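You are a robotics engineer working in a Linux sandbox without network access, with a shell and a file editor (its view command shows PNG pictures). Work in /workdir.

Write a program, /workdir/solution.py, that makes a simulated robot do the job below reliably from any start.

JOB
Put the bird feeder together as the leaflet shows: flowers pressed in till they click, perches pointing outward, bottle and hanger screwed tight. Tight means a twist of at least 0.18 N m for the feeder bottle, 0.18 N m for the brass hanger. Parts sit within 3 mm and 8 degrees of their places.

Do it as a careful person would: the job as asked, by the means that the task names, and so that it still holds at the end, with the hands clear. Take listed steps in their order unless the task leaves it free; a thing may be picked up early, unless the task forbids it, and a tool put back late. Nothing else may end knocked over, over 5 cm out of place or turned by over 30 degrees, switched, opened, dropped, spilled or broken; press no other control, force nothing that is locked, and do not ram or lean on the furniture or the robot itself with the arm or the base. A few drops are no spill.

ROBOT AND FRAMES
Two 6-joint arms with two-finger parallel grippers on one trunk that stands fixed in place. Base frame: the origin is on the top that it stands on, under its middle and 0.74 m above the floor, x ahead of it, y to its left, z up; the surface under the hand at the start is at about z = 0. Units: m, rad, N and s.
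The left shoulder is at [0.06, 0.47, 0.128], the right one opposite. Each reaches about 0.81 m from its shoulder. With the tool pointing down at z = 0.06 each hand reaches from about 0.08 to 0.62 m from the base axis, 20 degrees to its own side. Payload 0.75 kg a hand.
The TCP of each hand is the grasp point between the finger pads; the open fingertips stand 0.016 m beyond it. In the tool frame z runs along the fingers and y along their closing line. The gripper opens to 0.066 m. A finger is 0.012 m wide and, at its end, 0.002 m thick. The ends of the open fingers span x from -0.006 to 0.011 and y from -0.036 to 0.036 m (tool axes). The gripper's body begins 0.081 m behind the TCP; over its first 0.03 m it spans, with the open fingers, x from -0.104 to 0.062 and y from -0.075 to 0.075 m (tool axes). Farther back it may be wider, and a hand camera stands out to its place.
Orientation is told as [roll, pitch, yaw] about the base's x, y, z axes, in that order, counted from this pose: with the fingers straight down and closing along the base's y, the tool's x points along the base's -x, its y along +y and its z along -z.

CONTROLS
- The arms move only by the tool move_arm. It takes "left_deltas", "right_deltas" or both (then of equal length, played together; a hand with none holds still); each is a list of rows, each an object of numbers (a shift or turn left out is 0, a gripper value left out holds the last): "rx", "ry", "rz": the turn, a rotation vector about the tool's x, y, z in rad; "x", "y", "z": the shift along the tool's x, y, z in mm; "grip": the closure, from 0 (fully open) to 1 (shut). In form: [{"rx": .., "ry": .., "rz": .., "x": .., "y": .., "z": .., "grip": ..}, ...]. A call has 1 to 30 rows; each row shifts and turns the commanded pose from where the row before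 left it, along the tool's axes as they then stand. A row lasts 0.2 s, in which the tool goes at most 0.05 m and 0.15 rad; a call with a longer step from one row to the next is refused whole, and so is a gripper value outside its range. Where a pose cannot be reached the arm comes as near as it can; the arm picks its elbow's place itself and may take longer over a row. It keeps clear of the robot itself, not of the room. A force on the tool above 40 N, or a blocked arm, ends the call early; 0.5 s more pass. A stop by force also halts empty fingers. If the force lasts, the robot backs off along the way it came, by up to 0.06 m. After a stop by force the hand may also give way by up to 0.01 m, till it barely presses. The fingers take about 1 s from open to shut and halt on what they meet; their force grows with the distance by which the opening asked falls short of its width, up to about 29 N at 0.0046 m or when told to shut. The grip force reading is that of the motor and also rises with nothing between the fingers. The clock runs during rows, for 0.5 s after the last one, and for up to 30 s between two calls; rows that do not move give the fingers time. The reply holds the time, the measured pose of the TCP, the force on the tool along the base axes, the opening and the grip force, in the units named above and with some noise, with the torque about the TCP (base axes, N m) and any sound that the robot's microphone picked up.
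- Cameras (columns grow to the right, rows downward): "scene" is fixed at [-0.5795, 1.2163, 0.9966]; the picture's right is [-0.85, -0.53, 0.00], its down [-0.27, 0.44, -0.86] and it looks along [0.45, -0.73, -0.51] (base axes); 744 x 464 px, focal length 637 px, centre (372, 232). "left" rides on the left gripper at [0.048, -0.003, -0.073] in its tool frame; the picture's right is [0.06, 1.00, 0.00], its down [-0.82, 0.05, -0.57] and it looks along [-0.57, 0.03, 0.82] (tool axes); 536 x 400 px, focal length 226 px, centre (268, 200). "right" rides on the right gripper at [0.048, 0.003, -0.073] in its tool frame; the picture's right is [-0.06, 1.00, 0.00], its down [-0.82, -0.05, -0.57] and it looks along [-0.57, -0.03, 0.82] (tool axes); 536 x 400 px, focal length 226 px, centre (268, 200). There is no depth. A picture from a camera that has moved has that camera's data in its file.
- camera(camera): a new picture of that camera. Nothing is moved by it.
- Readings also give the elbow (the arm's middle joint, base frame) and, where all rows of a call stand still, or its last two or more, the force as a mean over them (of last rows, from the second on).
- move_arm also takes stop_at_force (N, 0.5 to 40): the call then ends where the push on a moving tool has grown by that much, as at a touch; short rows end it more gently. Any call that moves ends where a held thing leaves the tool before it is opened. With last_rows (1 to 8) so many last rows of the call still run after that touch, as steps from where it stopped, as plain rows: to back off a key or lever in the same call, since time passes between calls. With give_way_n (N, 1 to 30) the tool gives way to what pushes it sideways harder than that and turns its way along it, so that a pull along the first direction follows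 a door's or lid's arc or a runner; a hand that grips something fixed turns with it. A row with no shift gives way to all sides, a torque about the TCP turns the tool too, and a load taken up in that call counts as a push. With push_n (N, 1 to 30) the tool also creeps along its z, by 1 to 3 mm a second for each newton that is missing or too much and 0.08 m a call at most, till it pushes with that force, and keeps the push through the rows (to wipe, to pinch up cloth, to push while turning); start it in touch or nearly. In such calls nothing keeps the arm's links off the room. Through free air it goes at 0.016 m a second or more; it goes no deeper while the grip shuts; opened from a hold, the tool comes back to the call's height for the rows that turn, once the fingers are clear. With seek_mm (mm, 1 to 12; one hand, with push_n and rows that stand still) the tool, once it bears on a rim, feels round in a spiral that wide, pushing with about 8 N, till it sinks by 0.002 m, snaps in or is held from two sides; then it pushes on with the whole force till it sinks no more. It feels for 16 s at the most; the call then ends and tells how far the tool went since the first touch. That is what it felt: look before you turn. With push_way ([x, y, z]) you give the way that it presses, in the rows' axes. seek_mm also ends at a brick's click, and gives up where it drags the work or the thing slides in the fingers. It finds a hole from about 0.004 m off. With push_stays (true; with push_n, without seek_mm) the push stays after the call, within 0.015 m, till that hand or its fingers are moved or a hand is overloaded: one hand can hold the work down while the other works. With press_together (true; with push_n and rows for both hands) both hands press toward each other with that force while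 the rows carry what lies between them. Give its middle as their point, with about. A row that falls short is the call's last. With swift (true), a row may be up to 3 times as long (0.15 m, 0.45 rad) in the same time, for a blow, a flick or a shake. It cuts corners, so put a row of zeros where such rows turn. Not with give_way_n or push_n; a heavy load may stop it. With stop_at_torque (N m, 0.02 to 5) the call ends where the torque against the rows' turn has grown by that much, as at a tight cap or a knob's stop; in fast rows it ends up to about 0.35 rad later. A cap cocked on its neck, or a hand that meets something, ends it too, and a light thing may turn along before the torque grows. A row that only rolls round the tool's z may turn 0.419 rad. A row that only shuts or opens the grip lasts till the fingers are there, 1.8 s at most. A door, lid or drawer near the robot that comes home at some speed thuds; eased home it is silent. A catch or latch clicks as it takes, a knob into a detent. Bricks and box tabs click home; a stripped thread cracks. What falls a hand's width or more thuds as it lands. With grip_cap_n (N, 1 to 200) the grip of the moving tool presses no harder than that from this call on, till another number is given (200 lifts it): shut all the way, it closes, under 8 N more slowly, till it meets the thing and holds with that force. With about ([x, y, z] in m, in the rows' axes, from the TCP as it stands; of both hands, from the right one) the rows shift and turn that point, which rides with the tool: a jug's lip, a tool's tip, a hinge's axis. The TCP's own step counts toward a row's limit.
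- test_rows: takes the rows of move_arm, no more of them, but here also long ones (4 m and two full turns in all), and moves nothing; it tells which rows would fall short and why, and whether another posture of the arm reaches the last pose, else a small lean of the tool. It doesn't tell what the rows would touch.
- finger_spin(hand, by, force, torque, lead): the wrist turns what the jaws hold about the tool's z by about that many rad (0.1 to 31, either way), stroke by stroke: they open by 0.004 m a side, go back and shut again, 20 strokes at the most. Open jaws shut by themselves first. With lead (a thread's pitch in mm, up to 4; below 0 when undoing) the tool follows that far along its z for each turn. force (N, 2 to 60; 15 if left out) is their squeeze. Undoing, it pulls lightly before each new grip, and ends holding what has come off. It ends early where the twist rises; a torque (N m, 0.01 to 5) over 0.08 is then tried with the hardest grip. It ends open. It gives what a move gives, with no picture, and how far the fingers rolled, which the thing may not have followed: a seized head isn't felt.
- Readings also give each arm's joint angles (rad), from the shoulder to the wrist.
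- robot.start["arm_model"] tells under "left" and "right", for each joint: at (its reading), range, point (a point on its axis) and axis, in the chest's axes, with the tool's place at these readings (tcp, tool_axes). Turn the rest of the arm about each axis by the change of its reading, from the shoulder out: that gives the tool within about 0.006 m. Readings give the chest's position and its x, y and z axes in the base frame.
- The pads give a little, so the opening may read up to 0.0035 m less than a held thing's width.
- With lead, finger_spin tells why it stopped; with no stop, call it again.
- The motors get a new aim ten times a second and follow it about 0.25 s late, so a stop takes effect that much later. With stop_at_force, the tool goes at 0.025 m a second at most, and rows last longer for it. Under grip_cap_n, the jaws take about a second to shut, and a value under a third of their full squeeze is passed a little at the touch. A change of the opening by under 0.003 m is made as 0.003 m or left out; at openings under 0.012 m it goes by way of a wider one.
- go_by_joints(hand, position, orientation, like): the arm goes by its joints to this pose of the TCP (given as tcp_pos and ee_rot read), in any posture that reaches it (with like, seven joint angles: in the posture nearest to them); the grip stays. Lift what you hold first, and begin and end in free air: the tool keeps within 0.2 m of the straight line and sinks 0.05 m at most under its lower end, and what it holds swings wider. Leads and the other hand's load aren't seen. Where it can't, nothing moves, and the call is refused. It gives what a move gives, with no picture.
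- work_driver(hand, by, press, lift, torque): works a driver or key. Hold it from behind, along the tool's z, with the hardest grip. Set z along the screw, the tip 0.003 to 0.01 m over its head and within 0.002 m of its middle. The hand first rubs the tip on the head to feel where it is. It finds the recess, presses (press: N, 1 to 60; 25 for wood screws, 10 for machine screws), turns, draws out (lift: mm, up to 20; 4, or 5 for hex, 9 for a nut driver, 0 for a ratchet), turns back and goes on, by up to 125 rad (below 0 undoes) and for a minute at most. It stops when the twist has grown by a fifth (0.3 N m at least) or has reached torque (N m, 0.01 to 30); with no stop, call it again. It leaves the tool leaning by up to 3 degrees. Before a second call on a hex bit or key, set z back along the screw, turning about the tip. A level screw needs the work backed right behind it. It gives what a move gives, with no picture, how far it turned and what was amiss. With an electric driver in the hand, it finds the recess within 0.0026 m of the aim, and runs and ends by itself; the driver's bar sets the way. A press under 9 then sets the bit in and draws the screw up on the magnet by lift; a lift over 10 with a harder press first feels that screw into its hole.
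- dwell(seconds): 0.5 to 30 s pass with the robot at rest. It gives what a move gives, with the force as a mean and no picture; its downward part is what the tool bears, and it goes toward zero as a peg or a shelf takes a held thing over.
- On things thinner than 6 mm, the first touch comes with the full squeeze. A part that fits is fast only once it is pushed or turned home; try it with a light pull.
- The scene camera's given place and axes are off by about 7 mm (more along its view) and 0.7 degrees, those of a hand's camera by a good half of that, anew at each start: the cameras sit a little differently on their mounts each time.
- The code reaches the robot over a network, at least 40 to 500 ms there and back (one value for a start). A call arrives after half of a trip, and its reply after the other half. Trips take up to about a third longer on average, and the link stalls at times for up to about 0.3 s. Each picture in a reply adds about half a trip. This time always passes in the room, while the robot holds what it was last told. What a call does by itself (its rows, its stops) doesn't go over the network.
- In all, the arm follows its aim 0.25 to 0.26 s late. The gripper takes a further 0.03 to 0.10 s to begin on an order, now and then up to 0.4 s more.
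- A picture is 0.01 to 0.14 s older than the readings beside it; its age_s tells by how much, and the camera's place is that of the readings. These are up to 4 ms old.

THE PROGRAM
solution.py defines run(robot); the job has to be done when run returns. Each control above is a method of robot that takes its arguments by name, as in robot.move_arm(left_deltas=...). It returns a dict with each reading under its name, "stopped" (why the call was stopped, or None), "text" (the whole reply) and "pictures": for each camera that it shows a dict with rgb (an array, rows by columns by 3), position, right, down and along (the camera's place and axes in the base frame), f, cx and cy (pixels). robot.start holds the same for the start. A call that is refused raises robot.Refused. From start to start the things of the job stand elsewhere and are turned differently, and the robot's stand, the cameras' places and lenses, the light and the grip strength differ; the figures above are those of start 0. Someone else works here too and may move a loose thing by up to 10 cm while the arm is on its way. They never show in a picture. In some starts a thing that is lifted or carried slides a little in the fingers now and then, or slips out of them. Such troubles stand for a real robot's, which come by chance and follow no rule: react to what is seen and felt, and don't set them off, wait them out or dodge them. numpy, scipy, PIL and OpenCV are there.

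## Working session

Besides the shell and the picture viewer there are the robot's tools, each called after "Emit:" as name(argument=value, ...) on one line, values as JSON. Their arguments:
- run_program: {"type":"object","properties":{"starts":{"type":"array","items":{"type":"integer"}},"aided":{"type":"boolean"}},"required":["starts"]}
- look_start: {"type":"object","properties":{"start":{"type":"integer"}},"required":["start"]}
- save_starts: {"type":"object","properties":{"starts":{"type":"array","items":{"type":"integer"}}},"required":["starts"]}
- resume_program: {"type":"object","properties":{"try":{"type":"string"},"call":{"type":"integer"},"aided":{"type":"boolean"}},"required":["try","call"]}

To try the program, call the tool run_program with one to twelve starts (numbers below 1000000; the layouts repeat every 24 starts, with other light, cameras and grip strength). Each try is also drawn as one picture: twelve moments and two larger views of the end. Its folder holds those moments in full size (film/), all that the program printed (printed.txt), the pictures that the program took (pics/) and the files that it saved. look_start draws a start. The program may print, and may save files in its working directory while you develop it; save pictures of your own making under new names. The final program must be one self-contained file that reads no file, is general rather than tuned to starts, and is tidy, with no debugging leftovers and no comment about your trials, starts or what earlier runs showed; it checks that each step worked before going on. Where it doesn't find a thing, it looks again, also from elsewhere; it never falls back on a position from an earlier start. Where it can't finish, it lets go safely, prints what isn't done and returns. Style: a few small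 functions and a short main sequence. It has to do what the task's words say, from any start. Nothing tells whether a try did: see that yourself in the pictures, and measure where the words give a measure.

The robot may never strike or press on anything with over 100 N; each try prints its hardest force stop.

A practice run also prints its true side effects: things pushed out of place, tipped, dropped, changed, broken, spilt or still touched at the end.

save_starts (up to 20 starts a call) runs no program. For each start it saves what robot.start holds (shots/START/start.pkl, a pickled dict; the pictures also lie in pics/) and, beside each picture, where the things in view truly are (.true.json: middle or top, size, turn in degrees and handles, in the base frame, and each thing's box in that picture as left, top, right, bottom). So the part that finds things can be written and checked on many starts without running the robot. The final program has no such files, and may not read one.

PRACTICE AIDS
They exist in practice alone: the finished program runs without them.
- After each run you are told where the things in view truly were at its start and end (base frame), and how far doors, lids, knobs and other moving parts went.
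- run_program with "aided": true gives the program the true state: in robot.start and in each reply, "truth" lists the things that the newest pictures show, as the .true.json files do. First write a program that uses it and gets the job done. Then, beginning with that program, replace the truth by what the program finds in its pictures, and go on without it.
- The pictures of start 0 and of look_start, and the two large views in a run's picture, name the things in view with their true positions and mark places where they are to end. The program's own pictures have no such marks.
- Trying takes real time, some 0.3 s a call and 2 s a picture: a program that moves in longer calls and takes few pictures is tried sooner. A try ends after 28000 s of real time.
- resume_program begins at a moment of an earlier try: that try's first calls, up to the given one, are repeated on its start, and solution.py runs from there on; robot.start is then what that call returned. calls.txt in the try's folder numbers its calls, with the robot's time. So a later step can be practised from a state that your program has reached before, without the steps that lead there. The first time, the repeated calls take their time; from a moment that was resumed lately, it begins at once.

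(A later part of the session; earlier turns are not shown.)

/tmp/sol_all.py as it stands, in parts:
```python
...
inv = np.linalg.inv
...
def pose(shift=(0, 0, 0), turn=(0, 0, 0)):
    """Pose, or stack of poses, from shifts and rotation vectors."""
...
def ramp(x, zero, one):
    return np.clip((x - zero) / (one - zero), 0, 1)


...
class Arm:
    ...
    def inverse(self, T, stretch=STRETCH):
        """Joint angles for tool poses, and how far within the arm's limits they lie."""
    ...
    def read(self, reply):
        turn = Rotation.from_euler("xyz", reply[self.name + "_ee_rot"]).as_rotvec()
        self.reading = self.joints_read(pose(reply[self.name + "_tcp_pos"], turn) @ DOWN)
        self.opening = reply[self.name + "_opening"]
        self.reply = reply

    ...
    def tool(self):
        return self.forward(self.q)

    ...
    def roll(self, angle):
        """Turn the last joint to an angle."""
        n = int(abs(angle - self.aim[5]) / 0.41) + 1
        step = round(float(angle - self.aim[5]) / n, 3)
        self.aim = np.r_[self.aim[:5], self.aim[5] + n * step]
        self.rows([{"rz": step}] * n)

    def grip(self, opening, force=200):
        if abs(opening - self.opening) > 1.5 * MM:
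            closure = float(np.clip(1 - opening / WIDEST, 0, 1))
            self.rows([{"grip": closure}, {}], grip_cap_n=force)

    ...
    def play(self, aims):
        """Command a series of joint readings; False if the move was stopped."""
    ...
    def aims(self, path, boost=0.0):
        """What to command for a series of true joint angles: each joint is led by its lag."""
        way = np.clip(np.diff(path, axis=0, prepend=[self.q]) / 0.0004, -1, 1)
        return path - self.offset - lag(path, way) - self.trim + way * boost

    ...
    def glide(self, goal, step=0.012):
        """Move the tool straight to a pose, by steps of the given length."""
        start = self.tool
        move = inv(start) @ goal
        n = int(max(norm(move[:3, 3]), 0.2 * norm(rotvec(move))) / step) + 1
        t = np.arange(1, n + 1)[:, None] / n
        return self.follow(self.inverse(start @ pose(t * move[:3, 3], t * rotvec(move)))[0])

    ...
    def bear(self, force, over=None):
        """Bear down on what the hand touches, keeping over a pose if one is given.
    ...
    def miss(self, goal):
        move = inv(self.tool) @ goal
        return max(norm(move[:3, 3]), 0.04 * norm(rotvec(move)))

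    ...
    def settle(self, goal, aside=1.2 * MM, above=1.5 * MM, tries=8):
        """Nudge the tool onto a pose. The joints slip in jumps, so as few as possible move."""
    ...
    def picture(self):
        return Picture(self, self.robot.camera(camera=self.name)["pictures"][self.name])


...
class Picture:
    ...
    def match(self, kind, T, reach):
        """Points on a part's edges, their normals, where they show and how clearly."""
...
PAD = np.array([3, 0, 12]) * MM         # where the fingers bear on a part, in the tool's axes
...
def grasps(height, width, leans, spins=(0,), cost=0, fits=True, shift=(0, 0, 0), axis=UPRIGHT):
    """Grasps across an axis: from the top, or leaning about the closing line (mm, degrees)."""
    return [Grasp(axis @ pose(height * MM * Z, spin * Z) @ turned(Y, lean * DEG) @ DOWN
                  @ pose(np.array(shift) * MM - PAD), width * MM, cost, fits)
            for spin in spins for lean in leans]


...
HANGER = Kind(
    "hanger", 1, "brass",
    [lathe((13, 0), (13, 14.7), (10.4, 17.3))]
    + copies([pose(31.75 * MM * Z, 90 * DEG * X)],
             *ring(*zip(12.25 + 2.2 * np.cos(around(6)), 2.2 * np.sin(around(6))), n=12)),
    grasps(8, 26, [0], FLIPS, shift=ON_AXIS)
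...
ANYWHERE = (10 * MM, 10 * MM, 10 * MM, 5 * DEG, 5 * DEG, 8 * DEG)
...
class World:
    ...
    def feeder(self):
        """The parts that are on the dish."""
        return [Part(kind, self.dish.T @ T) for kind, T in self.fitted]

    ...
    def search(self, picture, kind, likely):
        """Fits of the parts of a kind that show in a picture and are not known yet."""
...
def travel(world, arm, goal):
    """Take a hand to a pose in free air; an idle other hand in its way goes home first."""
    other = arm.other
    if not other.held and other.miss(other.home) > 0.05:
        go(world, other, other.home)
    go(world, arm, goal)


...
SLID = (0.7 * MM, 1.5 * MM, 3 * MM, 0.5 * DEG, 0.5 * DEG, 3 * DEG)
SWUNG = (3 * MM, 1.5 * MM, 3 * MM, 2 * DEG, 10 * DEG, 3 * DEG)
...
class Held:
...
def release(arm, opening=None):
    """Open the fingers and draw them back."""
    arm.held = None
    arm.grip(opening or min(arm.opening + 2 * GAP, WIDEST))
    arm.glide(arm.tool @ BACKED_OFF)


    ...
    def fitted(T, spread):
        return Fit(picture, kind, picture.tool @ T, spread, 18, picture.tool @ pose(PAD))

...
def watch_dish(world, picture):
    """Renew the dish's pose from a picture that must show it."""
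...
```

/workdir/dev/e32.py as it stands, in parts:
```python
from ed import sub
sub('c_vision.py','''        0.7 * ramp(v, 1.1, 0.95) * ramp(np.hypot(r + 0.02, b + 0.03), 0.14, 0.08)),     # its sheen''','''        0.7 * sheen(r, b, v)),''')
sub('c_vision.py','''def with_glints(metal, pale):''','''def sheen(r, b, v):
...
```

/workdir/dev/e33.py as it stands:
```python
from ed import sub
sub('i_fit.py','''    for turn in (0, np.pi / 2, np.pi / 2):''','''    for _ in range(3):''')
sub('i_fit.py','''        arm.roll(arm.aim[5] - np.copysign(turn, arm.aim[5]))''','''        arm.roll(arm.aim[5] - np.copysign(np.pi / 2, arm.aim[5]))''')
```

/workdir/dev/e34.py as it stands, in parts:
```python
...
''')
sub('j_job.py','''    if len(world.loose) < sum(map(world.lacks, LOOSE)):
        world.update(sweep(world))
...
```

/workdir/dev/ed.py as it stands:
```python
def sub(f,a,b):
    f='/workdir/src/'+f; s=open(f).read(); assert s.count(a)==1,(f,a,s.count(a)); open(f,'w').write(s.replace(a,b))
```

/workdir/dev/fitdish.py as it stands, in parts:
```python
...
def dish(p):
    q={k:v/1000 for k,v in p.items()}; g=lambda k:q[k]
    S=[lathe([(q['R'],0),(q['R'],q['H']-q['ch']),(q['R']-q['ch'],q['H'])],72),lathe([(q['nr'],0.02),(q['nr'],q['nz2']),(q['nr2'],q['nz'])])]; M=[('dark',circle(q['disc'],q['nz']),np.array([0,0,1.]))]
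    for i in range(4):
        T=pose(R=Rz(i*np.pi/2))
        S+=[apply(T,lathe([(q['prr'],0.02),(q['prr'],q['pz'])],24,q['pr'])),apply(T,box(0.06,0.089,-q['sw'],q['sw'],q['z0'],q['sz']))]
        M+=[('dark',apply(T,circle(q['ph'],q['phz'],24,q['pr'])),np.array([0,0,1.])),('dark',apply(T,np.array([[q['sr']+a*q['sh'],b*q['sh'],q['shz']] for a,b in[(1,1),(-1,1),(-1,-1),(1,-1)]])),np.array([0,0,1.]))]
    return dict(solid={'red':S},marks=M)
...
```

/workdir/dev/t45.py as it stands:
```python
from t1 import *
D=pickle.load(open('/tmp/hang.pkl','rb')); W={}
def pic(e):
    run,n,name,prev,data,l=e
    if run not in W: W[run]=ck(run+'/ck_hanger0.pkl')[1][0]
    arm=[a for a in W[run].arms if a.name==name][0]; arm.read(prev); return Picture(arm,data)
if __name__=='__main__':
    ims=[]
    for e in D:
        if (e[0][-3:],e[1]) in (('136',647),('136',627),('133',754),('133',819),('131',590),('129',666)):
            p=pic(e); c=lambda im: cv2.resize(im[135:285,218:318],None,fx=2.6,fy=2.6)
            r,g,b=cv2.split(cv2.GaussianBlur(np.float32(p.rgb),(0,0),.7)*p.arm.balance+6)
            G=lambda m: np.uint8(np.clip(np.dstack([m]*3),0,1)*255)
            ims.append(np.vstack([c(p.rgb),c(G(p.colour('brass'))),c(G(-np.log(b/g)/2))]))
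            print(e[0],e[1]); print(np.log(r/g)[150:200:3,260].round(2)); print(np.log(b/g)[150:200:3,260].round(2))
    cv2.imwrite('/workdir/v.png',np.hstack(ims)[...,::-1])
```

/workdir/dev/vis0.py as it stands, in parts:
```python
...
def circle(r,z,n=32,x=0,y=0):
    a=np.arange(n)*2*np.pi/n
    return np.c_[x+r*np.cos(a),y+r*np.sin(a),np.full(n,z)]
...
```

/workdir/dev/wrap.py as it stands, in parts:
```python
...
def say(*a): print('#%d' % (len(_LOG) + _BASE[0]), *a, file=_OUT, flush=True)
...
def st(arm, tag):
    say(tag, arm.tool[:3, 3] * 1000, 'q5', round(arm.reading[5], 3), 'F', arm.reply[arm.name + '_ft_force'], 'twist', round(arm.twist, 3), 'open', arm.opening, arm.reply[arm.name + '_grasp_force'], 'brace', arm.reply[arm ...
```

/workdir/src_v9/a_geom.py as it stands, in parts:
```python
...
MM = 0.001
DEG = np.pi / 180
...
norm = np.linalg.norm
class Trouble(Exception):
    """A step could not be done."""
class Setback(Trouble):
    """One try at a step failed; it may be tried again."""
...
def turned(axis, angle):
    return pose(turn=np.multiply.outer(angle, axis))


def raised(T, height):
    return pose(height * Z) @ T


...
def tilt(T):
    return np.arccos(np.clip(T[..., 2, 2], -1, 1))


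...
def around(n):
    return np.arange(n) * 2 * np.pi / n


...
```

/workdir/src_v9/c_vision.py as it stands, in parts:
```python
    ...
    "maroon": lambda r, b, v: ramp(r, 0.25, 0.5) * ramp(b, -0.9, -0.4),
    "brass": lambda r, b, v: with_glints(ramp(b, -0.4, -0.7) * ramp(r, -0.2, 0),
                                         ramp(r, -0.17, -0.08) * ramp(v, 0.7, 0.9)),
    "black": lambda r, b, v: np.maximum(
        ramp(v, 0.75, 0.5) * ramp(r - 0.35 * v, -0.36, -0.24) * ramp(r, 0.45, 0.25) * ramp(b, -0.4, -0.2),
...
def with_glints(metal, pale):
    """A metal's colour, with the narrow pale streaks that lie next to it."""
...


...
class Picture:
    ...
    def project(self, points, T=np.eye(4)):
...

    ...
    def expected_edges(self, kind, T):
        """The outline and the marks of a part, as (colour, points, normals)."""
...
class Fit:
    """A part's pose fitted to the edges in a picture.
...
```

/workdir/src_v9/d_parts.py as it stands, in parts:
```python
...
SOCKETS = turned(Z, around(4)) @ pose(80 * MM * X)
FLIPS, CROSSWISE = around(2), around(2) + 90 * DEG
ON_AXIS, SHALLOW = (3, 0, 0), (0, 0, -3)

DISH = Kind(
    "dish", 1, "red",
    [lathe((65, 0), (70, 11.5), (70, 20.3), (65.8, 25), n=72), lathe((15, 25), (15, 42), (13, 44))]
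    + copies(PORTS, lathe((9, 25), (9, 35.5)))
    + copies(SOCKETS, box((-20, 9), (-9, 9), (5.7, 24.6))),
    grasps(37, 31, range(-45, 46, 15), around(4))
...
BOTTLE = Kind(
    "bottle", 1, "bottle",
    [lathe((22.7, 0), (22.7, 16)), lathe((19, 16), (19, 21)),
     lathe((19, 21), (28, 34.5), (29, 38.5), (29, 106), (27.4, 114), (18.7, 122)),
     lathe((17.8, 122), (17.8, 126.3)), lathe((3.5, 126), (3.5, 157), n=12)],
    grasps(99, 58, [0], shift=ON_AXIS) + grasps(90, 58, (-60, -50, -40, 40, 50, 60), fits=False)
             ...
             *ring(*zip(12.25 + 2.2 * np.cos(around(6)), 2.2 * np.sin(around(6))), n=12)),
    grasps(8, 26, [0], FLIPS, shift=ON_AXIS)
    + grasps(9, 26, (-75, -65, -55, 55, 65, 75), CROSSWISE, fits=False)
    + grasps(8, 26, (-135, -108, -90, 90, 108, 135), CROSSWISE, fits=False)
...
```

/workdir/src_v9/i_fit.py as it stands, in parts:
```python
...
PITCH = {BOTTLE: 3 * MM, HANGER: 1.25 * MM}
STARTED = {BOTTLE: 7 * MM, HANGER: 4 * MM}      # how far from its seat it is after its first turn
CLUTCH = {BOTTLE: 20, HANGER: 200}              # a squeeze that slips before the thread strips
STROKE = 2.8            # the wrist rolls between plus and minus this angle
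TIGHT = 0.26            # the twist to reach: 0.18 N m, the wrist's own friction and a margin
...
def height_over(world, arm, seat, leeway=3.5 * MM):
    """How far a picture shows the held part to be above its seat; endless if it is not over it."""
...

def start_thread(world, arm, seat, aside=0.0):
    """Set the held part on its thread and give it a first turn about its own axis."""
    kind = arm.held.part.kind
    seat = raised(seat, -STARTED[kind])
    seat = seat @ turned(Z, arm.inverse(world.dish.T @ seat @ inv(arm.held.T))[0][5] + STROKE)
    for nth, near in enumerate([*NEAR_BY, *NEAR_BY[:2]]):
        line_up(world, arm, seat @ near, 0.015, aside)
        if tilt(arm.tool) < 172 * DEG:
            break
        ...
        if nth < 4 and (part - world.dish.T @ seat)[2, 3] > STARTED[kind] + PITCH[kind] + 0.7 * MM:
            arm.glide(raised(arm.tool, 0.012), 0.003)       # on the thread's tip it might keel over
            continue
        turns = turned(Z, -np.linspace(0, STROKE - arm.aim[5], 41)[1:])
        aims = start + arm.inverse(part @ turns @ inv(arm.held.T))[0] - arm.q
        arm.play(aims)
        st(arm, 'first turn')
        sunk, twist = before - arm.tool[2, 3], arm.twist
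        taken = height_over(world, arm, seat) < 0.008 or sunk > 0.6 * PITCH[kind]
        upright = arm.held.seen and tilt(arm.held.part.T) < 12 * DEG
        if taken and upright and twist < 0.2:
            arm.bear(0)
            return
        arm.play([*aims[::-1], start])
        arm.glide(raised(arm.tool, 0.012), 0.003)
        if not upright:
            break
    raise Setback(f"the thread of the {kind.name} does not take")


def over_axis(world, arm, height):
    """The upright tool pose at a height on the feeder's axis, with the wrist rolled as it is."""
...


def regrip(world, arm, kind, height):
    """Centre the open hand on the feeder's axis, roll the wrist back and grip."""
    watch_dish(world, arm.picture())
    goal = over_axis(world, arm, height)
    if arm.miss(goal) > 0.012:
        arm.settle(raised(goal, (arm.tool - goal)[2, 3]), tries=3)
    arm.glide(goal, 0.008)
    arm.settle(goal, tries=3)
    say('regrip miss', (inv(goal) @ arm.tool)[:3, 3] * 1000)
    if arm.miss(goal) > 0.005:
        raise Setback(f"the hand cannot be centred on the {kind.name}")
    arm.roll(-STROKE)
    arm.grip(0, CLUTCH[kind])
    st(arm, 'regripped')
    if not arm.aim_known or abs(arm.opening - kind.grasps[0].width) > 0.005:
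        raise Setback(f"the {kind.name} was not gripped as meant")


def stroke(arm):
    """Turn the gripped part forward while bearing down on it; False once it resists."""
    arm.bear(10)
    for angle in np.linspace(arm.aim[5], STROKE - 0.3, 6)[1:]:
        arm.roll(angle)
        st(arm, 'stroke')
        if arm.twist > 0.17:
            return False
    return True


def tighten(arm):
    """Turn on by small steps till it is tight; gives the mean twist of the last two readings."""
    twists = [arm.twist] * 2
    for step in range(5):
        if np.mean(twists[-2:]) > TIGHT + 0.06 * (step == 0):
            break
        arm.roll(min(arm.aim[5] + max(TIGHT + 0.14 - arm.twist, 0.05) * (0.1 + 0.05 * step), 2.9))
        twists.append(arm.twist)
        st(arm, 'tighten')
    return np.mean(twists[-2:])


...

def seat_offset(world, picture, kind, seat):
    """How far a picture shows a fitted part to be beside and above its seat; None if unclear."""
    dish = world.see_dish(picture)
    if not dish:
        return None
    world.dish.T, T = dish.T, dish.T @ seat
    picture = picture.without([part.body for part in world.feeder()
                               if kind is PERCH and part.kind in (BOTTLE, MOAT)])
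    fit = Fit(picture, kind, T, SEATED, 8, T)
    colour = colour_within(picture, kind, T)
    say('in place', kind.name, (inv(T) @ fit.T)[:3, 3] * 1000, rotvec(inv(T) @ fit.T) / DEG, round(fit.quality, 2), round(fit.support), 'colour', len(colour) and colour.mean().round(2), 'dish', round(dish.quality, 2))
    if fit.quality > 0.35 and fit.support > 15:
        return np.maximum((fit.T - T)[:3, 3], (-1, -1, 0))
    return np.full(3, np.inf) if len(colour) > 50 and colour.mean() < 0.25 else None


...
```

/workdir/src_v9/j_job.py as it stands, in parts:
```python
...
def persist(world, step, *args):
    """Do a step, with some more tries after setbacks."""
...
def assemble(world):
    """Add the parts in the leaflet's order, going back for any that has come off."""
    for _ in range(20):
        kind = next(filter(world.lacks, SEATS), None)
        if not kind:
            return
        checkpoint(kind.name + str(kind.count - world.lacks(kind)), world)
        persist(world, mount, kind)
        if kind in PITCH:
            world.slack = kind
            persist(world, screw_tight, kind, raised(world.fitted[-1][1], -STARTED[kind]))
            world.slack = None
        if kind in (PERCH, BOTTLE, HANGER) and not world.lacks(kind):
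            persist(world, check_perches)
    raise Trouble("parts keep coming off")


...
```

```bash
cd /workdir; cat > dev/t49.py <<'EOF'
import glob,re,numpy as np
for kind,a,b in (('bottle','CHECKPOINT bottle0','CHECKPOINT moat0'),('hanger','CHECKPOINT hanger0','XXXX')):
    for r in sorted(glob.glob('/workdir/runs/02[79]_*')+glob.glob('/workdir/runs/03[12]_*')):
        t=open(r+'/out.txt').read()
        if a not in t: continue
        L=t.split(a)[1].split(b)[0].split('\n'); s=''
        for i,l in enumerate(L):
            z=lambda l: float(re.search(r'\[ *(\S+) +(\S+) +([\d.]+)',l).group(3))
            if re.match(r'#\d+ borne \[',l): z0=z(l)
            if re.match(r'#\d+ lower',l): h=z(l) if re.search(r'\[ *(\S+) +(\S+) +([\d.]+)',l) else -9
            if 'borne height' in l: s+=' b%.1f'%float(l.split()[-1])
            if 'first turn' in l: s+=' | %s sunk %.1f tw %s open %s'%(l.split()[0],z0-z(l),re.search(r'twist (\S+)',l).group(1),re.search(r'open (\S+)',l).group(1))
            if re.match(r'#\d+ over',l): s+=' '+l.split('over')[1]
            if 'SETBACK' in l: s+=' SB:'+l.split('SETBACK')[1][:30]
        print(kind[0],r[-3:],s[:330])
EOF
python dev/t49.py
```

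```text
b 100  | #522 sunk 2.9 tw 0.033 open 0.0563  [-0.94 -0.35  6.47] [-0.13  0.47 45.22]
b 101  | #540 sunk 2.7 tw 0.048 open 0.0562  [-1.03 -1.14  6.79] [-0.22  0.88 38.99]
b 102  | #500 sunk 3.5 tw 0.07 open 0.0568  [-1.63 -0.37  6.89] [ 0.12  0.46 41.79]
b 103  | #507 sunk 2.9 tw 0.056 open 0.0563  [-0.91 -0.47  6.5 ] [-0.05  0.39 37.93]
b 104  | #486 sunk 3.9 tw 0.069 open 0.0561  [-1.59 -0.71  6.67] [-0.23  0.41 40.31]
b 105  | #495 sunk 2.4 tw 0.09 open 0.0566  [-1.08 -0.98  7.14] [-0.28  0.41 45.55]
b 106  | #485 sunk 3.0 tw 0.064 open 0.0564  [-1.06 -0.74  6.55] [-0.31  0.73 40.16]
b 107  | #465 sunk 3.2 tw 0.045 open 0.0568  [-0.69 -0.33  6.78] [-0.21  0.34 46.61]
b t96  | #539 sunk 2.9 tw 0.04 open 0.0561  [-0.9  -1.02  6.39] [-0.11  0.55 40.46]
b t97  | #492 sunk 2.8 tw 0.084 open 0.0561  [-1.14 -0.47  6.88] [ 0.14  0.55 45.91]
b t98  | #639 sunk 3.6 tw 0.041 open 0.0562  [-0.81 -0.14  6.78] [-0.09  0.63 41.5 ]
b t99  | #505 sunk 2.9 tw 0.091 open 0.0566  [-0.97  0.15  6.44] [-0.06  0.86 40.6 ]
b 108  | #551 sunk 2.8 tw 0.066 open 0.0568  [-1.27 -1.64  6.36] [ 0.    0.52 44.44]
b 109  | #583 sunk 3.3 tw 0.076 open 0.057  [-0.64 -0.71  6.87] [-0.66  0.89 38.41]
b 110  | #477 sunk 3.0 tw 0.084 open 0.0559  [-0.58 -0.64  6.68] [-0.17  0.83 42.93]
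b 111  | #471 sunk 2.6 tw 0.111 open 0.0561  [-0.76 -0.86  6.37] [-0.16  0.99 40.38]
b 112  | #505 sunk 4.0 tw 0.079 open 0.0561  [-1.58 -0.89  5.95] [-0.5   0.66 39.39]
b 115  | #534 sunk 3.2 tw 0.064 open 0.0561  [-0.21  0.82  6.38] [-0.12  0.5  32.24]
b 116  SB: the bottle slipped out of the | #551 sunk 2.6 tw 0.086 open 0.0567  [ 0.25 -0.02  6.43] [-0.15  0.34 41.18]
b 117  | #860 sunk 2.7 tw 0.058 open 0.0566  [-1.82 -0.14  6.89] [-0.14  0.34 43.94]
b 118  | #454 sunk 2.4 tw 0.08 open 0.0565  [-1.18 -0.69  6.95] [-0.14  0.66 39.82]
b 119  | #528 sunk 2.8 tw 0.052 open 0.0569  [-0.73 -1.18  6.9 ] [-0.52  0.46 42.87]
b 120  | #469 sunk 2.9 tw 0.072 open 0.0568  [-1.04 -1.05  6.66] [-0.39  0.42 41.41]
b 121  | #517 sunk 3.8 tw 0.035 open 0.0562  [-2.28 -1.35  6.09] [ 0.01  0.06 40.47]
b 122  SB: the bottle slipped out of the | #470 sunk 3.1 tw 0.129 open 0.0561  [-1.04 -0.06  6.68] [ 0.31  0.58 41.21]
b 123  SB: the bottle is not where it wa | #521 sunk 3.2 tw 0.076 open 0.0567  [-0.39  0.29  6.49] [-0.07  0.86 41.57]
b 124  | #494 sunk 3.5 tw 0.074 open 0.0568  [-1.2  -0.66  7.07] [-0.38 -0.04 39.35]
b 125  | #1164 sunk 2.4 tw 0.035 open 0.0568  [-0.42  0.05  6.48] [ 0.02  0.6  40.15]
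b 126  | #443 sunk 2.9 tw 0.094 open 0.0561  [-2.17 -0.81  7.  ] [ 0.49  0.6  47.06]
b 127  SB: the bottle is not where it wa | #511 sunk 3.2 tw 0.048 open 0.0561  [-1.04 -0.78  6.72] [ 0.12  0.65 41.56]
b 128  | #449 sunk 2.8 tw 0.057 open 0.056  [-1.42 -0.74  6.89] [-0.33  0.32 40.77]
b 129  | #505 sunk 2.4 tw 0.045 open 0.0568  [-0.67 -0.08  6.75] [-0.02  0.17 47.06]
b 130  | #491 sunk 2.7 tw 0.094 open 0.056  [-0.22  0.65  6.7 ] [ 0.13  0.04 44.88]
b 131  | #467 sunk 2.8 tw 0.078 open 0.0567  [-1.42 -0.68  6.85] [ 0.08  0.88 48.18]
b 132  b10.0 | #514 sunk 2.6 tw 0.063 open 0.0567  [-0.98 -0.67  6.89] [ 0.02  0.02 46.89]
b 133  b9.4 | #580 sunk 2.9 tw 0.083 open 0.0567  [-0.66 -0.51  6.96] [-0.38  0.68 37.82]
b 134  b9.4 | #485 sunk 2.9 tw 0.102 open 0.0566  [-1.4  -0.55  6.82] [-0.55  0.43 37.85]
b 135  b8.4 | #459 sunk 2.6 tw 0.063 open 0.0566  [-1.18 -1.13  5.89] [-0.4   0.52 40.46]
b 136  b9.2 | #501 sunk 3.6 tw 0.077 open 0.0563  [-1.72 -0.14  6.61] [ 0.14  0.86 44.13]
b 137  b9.8 | #486 sunk 3.0 tw 0.054 open 0.0565  [-1.32 -1.16  6.88] [-0.24  0.95 43.71]
b 138  b8.9 | #506 sunk 3.3 tw 0.12 open 0.0567  [-0.84 -0.48  6.36] [ 0.13  0.3  40.7 ]
b 139  b9.4 | #543 sunk 2.6 tw 0.072 open 0.0561  [-1.25 -0.09  6.45] [ 0.16  0.71 32.78]
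b 140  b9.1 | #474 sunk 3.5 tw 0.065 open 0.0567  [ 0.34 -0.75  6.32] [-0.85  0.76 36.46]
b 141  b9.9 | #468 sunk 3.1 tw 0.066 open 0.0562  [-0.88 -0.83  6.85] [-0.3   0.53 38.84]
b 142  b9.8 | #497 sunk 3.3 tw 0.096 open 0.0567  [-1.84 -1.08  6.8 ] [ 0.1   0.63 35.13]
b 143  b9.4 | #480 sunk 3.2 tw 0.051 open 0.0567  [-1.56 -0.81  6.92] [-0.1   0.3  41.87]
h 100  | #659 sunk 1.9 tw 0.06 open 0.0249  [ 0.63 -0.32  3.19] [ 0.42 -0.76 43.22]
h 101  | #669 sunk 1.9 tw 0.057 open 0.0251  [-0.97 -0.39  3.72] [ 0.08  0.98 34.3 ]
h 102  | #636 sunk 2.7 tw 0.102 open 0.0248  [ 0.72 -0.35  2.61] [-0.14 -0.21 53.83]
h 103 
h 104  | #641 sunk 1.4 tw 0.067 open 0.0248  [1.33 1.1  5.6 ] [-2.45  5.47 43.71]
h 105  | #624 sunk 6.1 tw 0.049 open 0.025  [-0.83 -1.89  2.67] [ 0.16 -0.04 40.95]
h 106  | #614 sunk 5.2 tw 0.086 open 0.0248  [-0.54  0.4   3.28] [ 0.14 -0.78 36.81]
h 107  | #598 sunk 1.7 tw 0.1 open 0.025  [-0.58 -0.39  3.2 ] [ 0.05  0.6  44.19]
h t96  | #681 sunk 1.6 tw 0.073 open 0.0248  [ 0.28 -0.22  3.52] [ 0.86 -0.28 41.42]
h t97  SB: the thread of the hanger does | #690 sunk 1.5 tw 0.068 open 0.0248  [0.1  0.49 3.03] [ 0.72 -0.63 40.68]
h t98  | #772 sunk 2.1 tw 0.066 open 0.0248  [-0.43 -0.63  3.44] [ 0.31 -1.21 34.27]
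h t99  | #644 sunk 1.9 tw 0.026 open 0.0248  [ 0.09 -0.47  2.69] [ 0.28  0.16 42.5 ]
h 108  | #683 sunk 4.6 tw 0.051 open 0.0232  [-0.66 -1.22  3.62] [-0.26  0.15 38.8 ] SB: the hanger has turned in the  | #726 sunk 4.9 tw 0.069 open 0.0249  [1.28 0.14 3.03] [-0.08 -0.12 37.  ]
h 109  | #715 sunk 7.7 tw 0.069 open 0.0232  [ 0.84 -0.67  0.64] [ 0.16 -0.93 36.4 ] SB: the hanger has turned in the  SB: the hanger slipped out of the SB: the dish is not to be seen SB: the dish is not to be seen SB: the dish is not to be seen SB: the dish is not to be seen SB: the dish is not to be seen SB: the dish is not to be se
h 110  | #612 sunk 1.3 tw 0.077 open 0.0248  [-1.61 -0.94  2.75] [ 0.26 -0.18 35.7 ]
h 111  | #598 sunk 1.6 tw 0.08 open 0.0248  [-0.62 -0.61  4.34] [-0.07  0.48 37.63]
h 112  | #641 sunk 2.1 tw 0.042 open 0.0248  [ 0.79 -1.08  3.39] [ 0.14 -0.45 41.19]
h 115  | #666 sunk 2.2 tw 0.045 open 0.0248  [-0.56  0.02  3.72] [ 0.32  0.11 37.39]
h 116  | #683 sunk 2.2 tw 0.097 open 0.0248  [ 0.52 -0.74  2.42] [-0.6  -0.48 40.31]
h 117  | #1001 sunk 1.2 tw 0.017 open 0.0248  [-0.27  0.79  4.27] [ 0.29 -0.4  45.87]
h 118  | #578 sunk 6.3 tw 0.076 open 0.0248  [-1.19 -0.92  3.14] [ 0.06  0.53 40.82]
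h 119  | #681 sunk 2.1 tw 0.068 open 0.0248  [-1.21 -0.91  2.98] [ 0.3   0.49 39.03]
h 120  | #601 sunk 1.3 tw 0.06 open 0.025  [ 0.47 -0.92  3.54] [ 0.32 -0.23 43.63]
h 121  | #669 sunk 5.3 tw 0.032 open 0.025  [1.29 0.2  3.93] [ 0.18 -0.76 40.47]
h 122  | #599 sunk 2.0 tw 0.073 open 0.0248  [-0.63  0.03  3.16] [ 0.21  0.15 40.77]
h 123  | #652 sunk 2.8 tw 0.047 open 0.0248  [0.14 0.17 2.16] [ 0.35  0.12 44.01]
h 124  | #628 sunk 1.7 tw 0.058 open 0.0249  [ 1.25 -0.47  3.4 ] [-0.05  0.01 38.25]
h 125  | #1300 sunk 4.8 tw 0.098 open 0.0248  [-1.21  0.1   2.71] [ 0.04 -0.12 38.81]
h 126  | #582 sunk 2.4 tw 0.074 open 0.0248  [ 0.28 -0.83  3.63] [ 0.08  0.56 49.26]
h 127  | #671 sunk 2.0 tw 0.033 open 0.0246  [ 0.21 -0.23  2.99] [ 0.67  0.03 43.91]
h 128  | #606 sunk 4.5 tw 0.062 open 0.0249  [-0.92 -0.68  4.56] [-0.51 -0.56 46.07]
h 129  SB: the thread of the hanger does | #665 sunk 1.6 tw 0.081 open 0.0246  [-0.57  0.82  3.09] [-0.06  0.23 41.89]
h 130  | #644 sunk 6.4 tw 0.076 open 0.0248  [ 0.18 -1.25  4.48] [ 0.05 -0.64 49.87]
h 131  | #604 sunk 4.4 tw 0.072 open 0.0232  [-2.77  1.1   6.82] [-7.19 20.96 23.13] SB: the thread of the hanger does SB: there is no way to move the h SB: there is no way to move the h | #782 sunk 1.6 tw 0.095 open 0.0248  [-0.74  0.39  3.33] [-0.64  0.16 46.78]
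h 132  b3.2 | #654 sunk 1.3 tw 0.098 open 0.0248  [1.11 1.16 2.75] [ 0.08 -0.29 41.89]
h 133  b8.6 b8.4 b6.4 b7.3 b2.0 | #773 sunk 11.1 tw 0.077 open 0.0231  [ 3.02 19.72 -8.79] [  -1.08    0.08 -146.35] SB: the thread of the hanger does b2.6 | #818 sunk 5.4 tw 0.075 open 0.0234  [ 7.08  5.27 -6.75] [-3.04  9.36 11.27]
h 134  b9.4 b4.1 | #641 sunk 2.1 tw 0.037 open 0.0248  [-1.24  0.08  2.94] [ 0.08 -0.57 37.7 ]
h 135  b4.0 | #589 sunk 1.8 tw 0.073 open 0.0248  [ 0.17 -0.36  3.91] [-0.05 -0.12 35.56]
h 136  b5.6 | #646 sunk 2.0 tw 0.009 open 0.0237  [-1.65 -2.06 14.28] [-9.96 23.92 41.59] SB: the thread of the hanger does SB: the hanger slipped out of the SB: there is no way to move the h
h 137  b8.8 b4.0 | #656 sunk 2.2 tw 0.104 open 0.0248  [-0.04  1.52  3.28] [ 0.68 -0.51 40.15]
h 138  b5.1 | #649 sunk 0.6 tw -0.289 open 0.0234  [1.52 0.93 4.85] [ 0.13 -1.4   6.22]
h 139  b4.2 | #684 sunk 1.7 tw 0.109 open 0.0248  [0.02 1.03 3.13] [-0.38 -0.77 26.38]
h 140  b3.3 | #608 sunk 2.4 tw 0.043 open 0.0248  [-0.89 -0.05  2.43] [-0.22 -0.48 39.25]
h 141  b3.5 | #609 sunk 1.6 tw 0.069 open 0.0251  [ 0.5  -0.44  3.33] [ 0.14 -0.22 44.34] SB: the hand cannot be centred on SB: the dish is not where it was
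h 142  b4.5 | #627 sunk 2.9 tw 0.071 open 0.025  [ 0.19 -0.86  3.03] [ 0.35 -0.23 34.75]
h 143  b9.4 b2.6 | #654 sunk 5.6 tw 0.049 open 0.0248  [-2.68 -2.32  0.49] [ 0.44  0.31 39.03]
```

```bash
cd /workdir/dev; python - <<'EOF'
from ed import sub
sub('c_vision.py','''    "brass": lambda r, b, v: with_glints(ramp(b, -0.4, -0.7) * ramp(r, -0.2, 0),
                                         ramp(r, -0.17, -0.08) * ramp(v, 0.7, 0.9)),''','''    "brass": lambda r, b, v: with_glints(
        np.maximum(ramp(b, -0.4, -0.7) * ramp(r, -0.2, 0), ramp(b, -0.95, -1.25)),
        ramp(r, -0.17, -0.08) * ramp(v, 0.7, 0.9)),''')
EOF
cd ..; ./mk.sh; cat mk.sh; cat dev/lib.py | head -50; cd dev; cat > t50.py <<'EOF'
from t45 import *
T0=inv(HANGER.grasps[0].T); ims=[]
for e in D:
    if (e[0][-3:],e[1]) in (('133',754),('t98',760),('139',666),('129',626),('138',627)):
        p=pic(e)
        F=lambda T,s: Fit(p,HANGER,p.tool@T,s,18,p.tool@pose(PAD))
        a=F(T0,SLID); a=F(inv(p.tool)@a.T,SLID); b=F(inv(p.tool)@a.T,SWUNG)
        c=lambda im: cv2.resize(im[135:295,208:328],None,fx=2.4,fy=2.4)
        im=c(p.rgb).copy(); G=c(np.uint8(np.clip(np.dstack([p.colour('brass')]*3),0,1)*255)).copy()
        for f,col in ((a,(255,0,0)),(b,(0,120,255))):
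            for _,pts,_ in p.expected_edges(HANGER,f.T):
                for x,y in p.project(pts,f.T)[0]: cv2.circle(G,(int((x-208+.5)*2.4),int((y-135+.5)*2.4)),1,col,-1)
        ims.append(np.vstack([im,G]))
cv2.imwrite('/workdir/v.png',np.hstack(ims)[...,::-1])
EOF
python t50.py
```

```text
#!/bin/bash
# mk.sh [probe...]: solution.py = sources + development wrapper
cd /workdir; cat src/*.py dev/wrap.py "$@" > solution.py; python -m py_compile solution.py
import glob,pickle,sys,os,cv2,numpy as np,types
cv2.setNumThreads(1)
np.set_printoptions(precision=3,suppress=True,linewidth=220)
sys.path.insert(0,'/workdir/dev')
from view import grid,crop
def source(): return ''.join(open(f).read() for f in sorted(glob.glob(os.environ.get('SRC','/workdir/src')+'/*.py')))
S=types.ModuleType('sol'); sys.modules['sol']=S; open('/tmp/sol_all.py','w').write(source()); S.say=print; exec(compile(source(),'/tmp/sol_all.py','exec'),S.__dict__)
def draw(pic,items,s=2,gamma=0.8,hidden=True):
    im=cv2.resize((255*(pic.rgb/255.)**gamma).astype(np.uint8),None,fx=s,fy=s,interpolation=cv2.INTER_CUBIC)
    if hidden:
        cs=cv2.findContours(cv2.resize(pic.hidden,None,fx=s,fy=s,interpolation=cv2.INTER_NEAREST),cv2.RETR_LIST,cv2.CHAIN_APPROX_SIMPLE)[0]; cv2.drawContours(im,cs,-1,(255,0,255),1)
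    for kind,T in items:
        for c,P,N in pic.expected_edges(kind,T):
            for u in (pic.project(P,T)[0]+.5)*s-.5:
                if abs(u).max()<1e4: cv2.circle(im,(int(round(u[0])),int(round(u[1]))),1 if s>1 else 0,(0,255,255) if c==kind.colour else (255,255,255),-1)
    return im
def unpack(d):
    if isinstance(d,dict) and d.get('pictures'):
        for p in d['pictures'].values():
            if p['rgb'].ndim<3: p['rgb']=cv2.imdecode(p['rgb'],1)
    return d
def load(run):
    st,L=pickle.load(open(f'/workdir/runs/{run}/rec.pkl','rb')); return unpack(st),[(n,k,unpack(d)) for n,k,d in L]
class End(BaseException): pass
class Replay:
    class Refused(Exception): pass
    def __init__(s,run): s.start,s.L=load(run); s.i=0
    def __getattr__(s,n):
        def g(**k):
            if s.i>=len(s.L) or s.L[s.i][0]!=n: raise End(s.i)
            d=s.L[s.i][2]; s.i+=1
            if isinstance(d,str): raise s.Refused(d)
            return d
        return g
class Dry:
    """kinematic stand-in that returns the start pictures"""
    class Refused(Exception): pass
    def __init__(s,start):
        s.start=start; s.d=dict(start,stopped=None); s.T={h:S.pose(start[h+'_tcp_pos'],S.Rotation.from_euler('xyz',start[h+'_ee_rot']).as_rotvec())@S.DOWN for h in('left','right')}; s.n=0
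    def out(s):
        for h,T in s.T.items(): s.d[h+'_tcp_pos']=T[:3,3].tolist(); s.d[h+'_ee_rot']=S.Rotation.from_matrix((T@S.DOWN)[:3,:3]).as_euler('xyz').tolist()
        return dict(s.d)
    def move_arm(s,**k):
        for h in s.T:
            for r in k.get(h+'_deltas',[]):
                t=np.array([r.get(a,0) for a in 'xyz'])/1000; v=[r.get('r'+a,0) for a in 'xyz']; assert np.linalg.norm(t)<=.05 and np.linalg.norm(v)<=.15,(t,v)
                s.T[h]=s.T[h]@S.pose(t,v); s.n+=1
        return s.out()
    def go_by_joints(s,hand,position,orientation,like): s.T[hand]=S.pose(position,S.Rotation.from_euler('xyz',orientation).as_rotvec())@S.DOWN; return s.out()
    def camera(s,camera): return s.start
```

View /workdir/v.png

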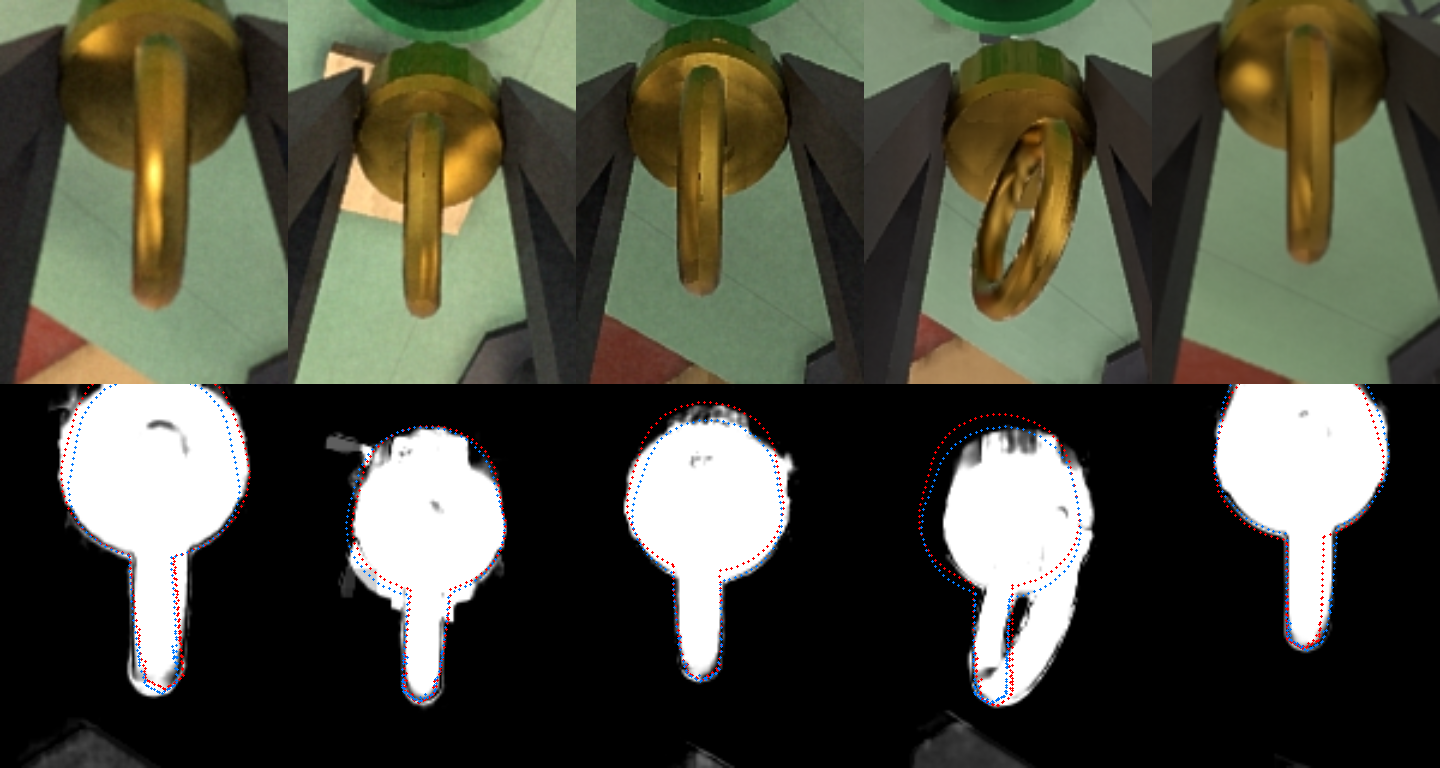

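```bash
cd /workdir/dev; python - <<'EOF'
from ed import sub
sub('d_parts.py','''FLIPS, CROSSWISE = around(2), around(2) + 90 * DEG
''','''FLIPS, CROSSWISE = around(2), around(2) + 90 * DEG
FLATS = np.radians([22.5, 157.5, 202.5, 337.5])     # the hanger's nut grips like an octagon
''')
sub('d_parts.py','''    grasps(8, 26, [0], FLIPS, shift=ON_AXIS)
''','''    grasps(8, 24, [0], FLATS, shift=ON_AXIS)
''')
sub('i_fit.py','''STROKE = 2.8 ''','''ROLL = {BOTTLE: 1.06, HANGER: 0.3}              # the turn between two readings of the twist
STROKE = 2.8 ''')
sub('i_fit.py','''def start_thread(world, arm, seat, aside=0.0):''','''def hangs_on(world, picture, lift):
    """Whether a picture shows that the feeder has come up with the part that was lifted off it."""
    fit = Fit(picture, DISH, raised(world.dish.T, lift / 2), ANYWHERE, 18, riders=world.fitted)
    say('hangs on', (fit.T - world.dish.T)[:3, 3] * 1000, round(fit.quality, 2))
    return fit.quality > 0.3 and (fit.T - world.dish.T)[2, 3] > lift / 2


def start_thread(world, arm, seat, aside=0.0):''')
sub('i_fit.py','''        taken = height_over(world, arm, seat) < 0.008 or sunk > 0.6 * PITCH[kind]
        upright = arm.held.seen and tilt(arm.held.part.T) < 12 * DEG
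        if taken and upright and twist < 0.2:
            arm.bear(0)
            return
        arm.play([*aims[::-1], start])
        arm.glide(raised(arm.tool, 0.012), 0.003)
        if not upright:
            break
    raise''','''        down = height_over(world, arm, seat) < 0.008 or sunk > 0.6 * PITCH[kind]
        upright = arm.held.seen and tilt(arm.held.part.T) < 12 * DEG
        led = 0.6 * PITCH[kind] < sunk < PITCH[kind] + 2 * MM
        if twist > 0.2 or not (led or (down and upright)):
            arm.play([*aims[::-1], start])
            arm.glide(raised(arm.tool, 0.012), 0.003)
            if not hangs_on(world, arm.picture(), 0.012):
                if upright:
                    continue
                break
            arm.play([*np.linspace(arm.aim, start, 7)[1:], *aims])
        arm.bear(0)
        return
    raise''')
s=open('/workdir/src/i_fit.py').read()
a=s.index('def regrip('); b=s.index('def seat_offset')
s=s[:a]+'''def regrip(world, arm, kind, height):
    """Centre the open hand on the feeder's axis, roll the wrist back and grip the part's flats."""
    watch_dish(world, arm.picture())
    goal = over_axis(world, arm, height)
    if arm.miss(goal) > 0.012:
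        arm.settle(raised(goal, (arm.tool - goal)[2, 3]), tries=3)
    arm.glide(goal, 0.008)
    arm.settle(goal, tries=3)
    say('regrip miss', (inv(goal) @ arm.tool)[:3, 3] * 1000)
    if arm.miss(goal) > 0.005:
        raise Setback(f"the hand cannot be centred on the {kind.name}")
    on_flats = arm.inverse(world.feeder()[-1].T @ kind.grasps[0].T)[0][5] - arm.offset[5]
    arm.roll(-STROKE + (on_flats + STROKE) % (45 * DEG) * (kind is HANGER))
    arm.grip(0, CLUTCH[kind])
    st(arm, 'regripped')
    if not arm.aim_known or abs(arm.opening - kind.grasps[0].width) > 0.005:
        raise Setback(f"the {kind.name} was not gripped as meant")


def turn_to(arm, angle):
    """Roll the wrist with what it grips; gives the twist against that."""
    width = arm.opening
    arm.roll(angle)
    st(arm, 'stroke')
    if not arm.aim_known or arm.opening < width - 3 * MM:
        raise Setback("the fingers slipped off in turning")
    return arm.twist


def stroke(arm, step):
    """Turn the gripped part forward while bearing down on it; False once it resists."""
    arm.bear(10)
    end = STROKE - 0.3
    angles = np.linspace(arm.aim[5], end, round((end - arm.aim[5]) / step) + 1)[1:]
    return all(turn_to(arm, angle) < 0.17 for angle in angles)


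def tighten(arm):
    """Turn on by small steps till it is tight; gives the mean twist of the last two readings."""
    twists = [arm.twist] * 2
    for nth in range(12):
        if np.mean(twists[-2:]) > TIGHT + 0.06 * (nth == 0):
            break
        step = max(TIGHT + 0.14 - arm.twist, 0.05) * min(0.1 + 0.05 * nth, 0.4)
        twists.append(turn_to(arm, min(arm.aim[5] + step, 2.9)))
    return np.mean(twists[-2:])


def screw_tight(world, kind, height):
    """Screw the last part down to the height of its seat, stroke by stroke, and tighten it."""
    def grip_height():
        return (world.fitted[-1][1] @ grasp.T)[2, 3] + 1.5 * MM

    grasp = kind.grasps[0]
    arm = min(world.arms, key=lambda arm: norm(world.dish.place - arm.base[:3, 3])
              + 0.05 * arm.miss(over_axis(world, arm, grip_height())))
    arm.grip(grasp.opening)
    travel(world, arm, over_axis(world, arm, grip_height() + 0.04))
    try:
        for _ in range(12):
            regrip(world, arm, kind, grip_height())
            T, start = world.fitted[-1][1], arm.aim[5]
            free = stroke(arm, ROLL[kind])
            twist = 0 if free else tighten(arm)
            turn = arm.aim[5] - start
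            sunk = min(turn / (2 * np.pi) * PITCH[kind] if free else np.inf, T[2, 3] - height)
            world.fitted[-1] = kind, raised(T @ turned(Z, -turn), -sunk)
            arm.bear(0)
            if twist > TIGHT:
                print(f"The {kind.name} is tight, at a twist of {twist:.2f} N m.")
                return
            arm.grip(grasp.opening)
    finally:
        release(arm, grasp.opening)
    raise Trouble(f"the {kind.name} does not get tight")


'''+s[b:]
open('/workdir/src/i_fit.py','w').write(s)
sub('j_job.py','persist(world, screw_tight, kind, raised(world.fitted[-1][1], -STARTED[kind]))','persist(world, screw_tight, kind, world.fitted[-1][1][2, 3] - STARTED[kind])')
EOF
cat /workdir/src/a_geom.py; ls /workdir/dev/*.py | tr '\n' ' '; cat /workdir/dev/pr.py; cat /workdir/dev/pseal.py
```

```text
"""Put the bird feeder together with two arms, guided by their hand cameras.

Poses are 4x4 matrices in the base frame; shapes are lists of convex point sets.
"""
import contextlib
import copy
import functools
import itertools

import cv2
import numpy as np
from scipy.optimize import least_squares
from scipy.spatial import ConvexHull
from scipy.spatial.transform import Rotation

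MM = 0.001
DEG = np.pi / 180
X, Y, Z = np.eye(3)
inv = np.linalg.inv
norm = np.linalg.norm


class Trouble(Exception):
    """A step could not be done."""


class Setback(Trouble):
    """One try at a step failed; it may be tried again."""


class Blocked(Setback):
    """A part cannot be gripped or brought to its goal as things lie."""


# ---------------------------------------------------------------- geometry

def pose(shift=(0, 0, 0), turn=(0, 0, 0)):
    """Pose, or stack of poses, from shifts and rotation vectors."""
    shift, turn = np.broadcast_arrays(np.asarray(shift, float), np.asarray(turn, float))
    T = np.zeros(shift.shape[:-1] + (4, 4))
    R = Rotation.from_rotvec(turn.reshape(-1, 3).copy()).as_matrix()
    T[..., :3, :3], T[..., :3, 3], T[..., 3, 3] = R.reshape(T[..., :3, :3].shape), shift, 1
    return T


def turned(axis, angle):
    return pose(turn=np.multiply.outer(angle, axis))


def raised(T, height):
    return pose(height * Z) @ T


def rotvec(T):
    return Rotation.from_matrix(T[..., :3, :3]).as_rotvec()


def apply(T, points):
    return points @ np.swapaxes(T[..., :3, :3], -1, -2) + (
        T[..., None, :3, 3] if np.ndim(points) > 1 else T[..., :3, 3])


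def tilt(T):
    return np.arccos(np.clip(T[..., 2, 2], -1, 1))


def ramp(x, zero, one):
    return np.clip((x - zero) / (one - zero), 0, 1)


def around(n):
    return np.arange(n) * 2 * np.pi / n


def lathe(*profile, n=24):
    """Solid of revolution through (radius, height) pairs in mm."""
    a, grow = around(n), 1 + (np.pi / n) ** 2 / 3
    return MM * np.vstack([np.c_[grow * r * np.cos(a), grow * r * np.sin(a), np.full(n, z)]
                           for r, z in profile])


def ring(*profile, n=24):
    rims = lathe(*profile, n=n).reshape(-1, n, 3)
    return [rims[:, [i - 1, i]].reshape(-1, 3) for i in range(n)]


def box(xs, ys, zs):
    """Box between limits in mm."""
    return MM * np.array([(x, y, z) for x in xs for y in ys for z in zs], float)


def skin(pieces, spacing):
    """Points spread over the surface of a shape."""
    points = []
    for piece in pieces:
        for corners in piece[ConvexHull(piece).simplices]:
            n = int(norm(corners - np.roll(corners, 1, 0), axis=1).max() / spacing * 2) + 1
            mix = [(i, j, n - i - j) for i in range(n + 1) for j in range(n + 1 - i)]
            points.append(np.array(mix) / n @ corners)
    points = np.vstack(pieces + points)
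    return points[np.unique(np.round(points / spacing), axis=0, return_index=True)[1]]


/workdir/dev/cap.py /workdir/dev/cu.py /workdir/dev/drift.py /workdir/dev/drift2.py /workdir/dev/drift3.py /workdir/dev/e30.py /workdir/dev/e31.py /workdir/dev/e32.py /workdir/dev/e33.py /workdir/dev/e34.py /workdir/dev/ed.py /workdir/dev/evs.py /workdir/dev/fing.py /workdir/dev/fing2.py /workdir/dev/fitdish.py /workdir/dev/fitparts.py /workdir/dev/fr.py /workdir/dev/kin.py /workdir/dev/kin2.py /workdir/dev/kin3.py /workdir/dev/lagchk.py /workdir/dev/lib.py /workdir/dev/p1.py /workdir/dev/p2.py /workdir/dev/p3.py /workdir/dev/p4.py /workdir/dev/p5.py /workdir/dev/p6.py /workdir/dev/p7.py /workdir/dev/p8.py /workdir/dev/pflow.py /workdir/dev/pk.py /workdir/dev/plantest.py /workdir/dev/pr.py /workdir/dev/prep.py /workdir/dev/probe_base.py /workdir/dev/pseal.py /workdir/dev/refit.py /workdir/dev/rel.py /workdir/dev/sc2.py /workdir/dev/selfcol.py /workdir/dev/show.py /workdir/dev/sinks.py /workdir/dev/stiff.py /workdir/dev/t1.py /workdir/dev/t10.py /workdir/dev/t11.py /workdir/dev/t12.py /workdir/dev/t13.py /workdir/dev/t14.py /workdir/dev/t15.py /workdir/dev/t16.py /workdir/dev/t17.py /workdir/dev/t18.py /workdir/dev/t19.py /workdir/dev/t2.py /workdir/dev/t20.py /workdir/dev/t21.py /workdir/dev/t22.py /workdir/dev/t23.py /workdir/dev/t24.py /workdir/dev/t25.py /workdir/dev/t26.py /workdir/dev/t27.py /workdir/dev/t28.py /workdir/dev/t29.py /workdir/dev/t3.py /workdir/dev/t30.py /workdir/dev/t31.py /workdir/dev/t32.py /workdir/dev/t33.py /workdir/dev/t34.py /workdir/dev/t35.py /workdir/dev/t36.py /workdir/dev/t37.py /workdir/dev/t38.py /workdir/dev/t39.py /workdir/dev/t4.py /workdir/dev/t40.py /workdir/dev/t41.py /workdir/dev/t42.py /workdir/dev/t43.py /workdir/dev/t44.py /workdir/dev/t45.py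 /workdir/dev/t46.py /workdir/dev/t47.py /workdir/dev/t48.py /workdir/dev/t49.py /workdir/dev/t5.py /workdir/dev/t50.py /workdir/dev/t6.py /workdir/dev/t7.py /workdir/dev/t8.py /workdir/dev/t9.py /workdir/dev/tr.py /workdir/dev/view.py /workdir/dev/vis0.py /workdir/dev/wrap.py RESUME = open('/workdir/dev/resume.txt').read().strip()
def probe(robot):
    if robot.start['t'] < 1: return _run(robot)
    world, = restore(robot, RESUME)
    for arm in world.arms: arm.robot = robot
    try:
        assemble(world)
        print("The feeder is put together.")
    except (Trouble, robot.Refused) as trouble:
        say('TROUBLE', trouble)
    withdraw(world)
RESUME = open('/workdir/dev/resume.txt').read().strip()
def probe(robot):
    world, = restore(robot, RESUME)
    for arm in world.arms: arm.robot = robot
    persist(world, mount, SEAL)
    find_dish(world)
    withdraw(world)
```

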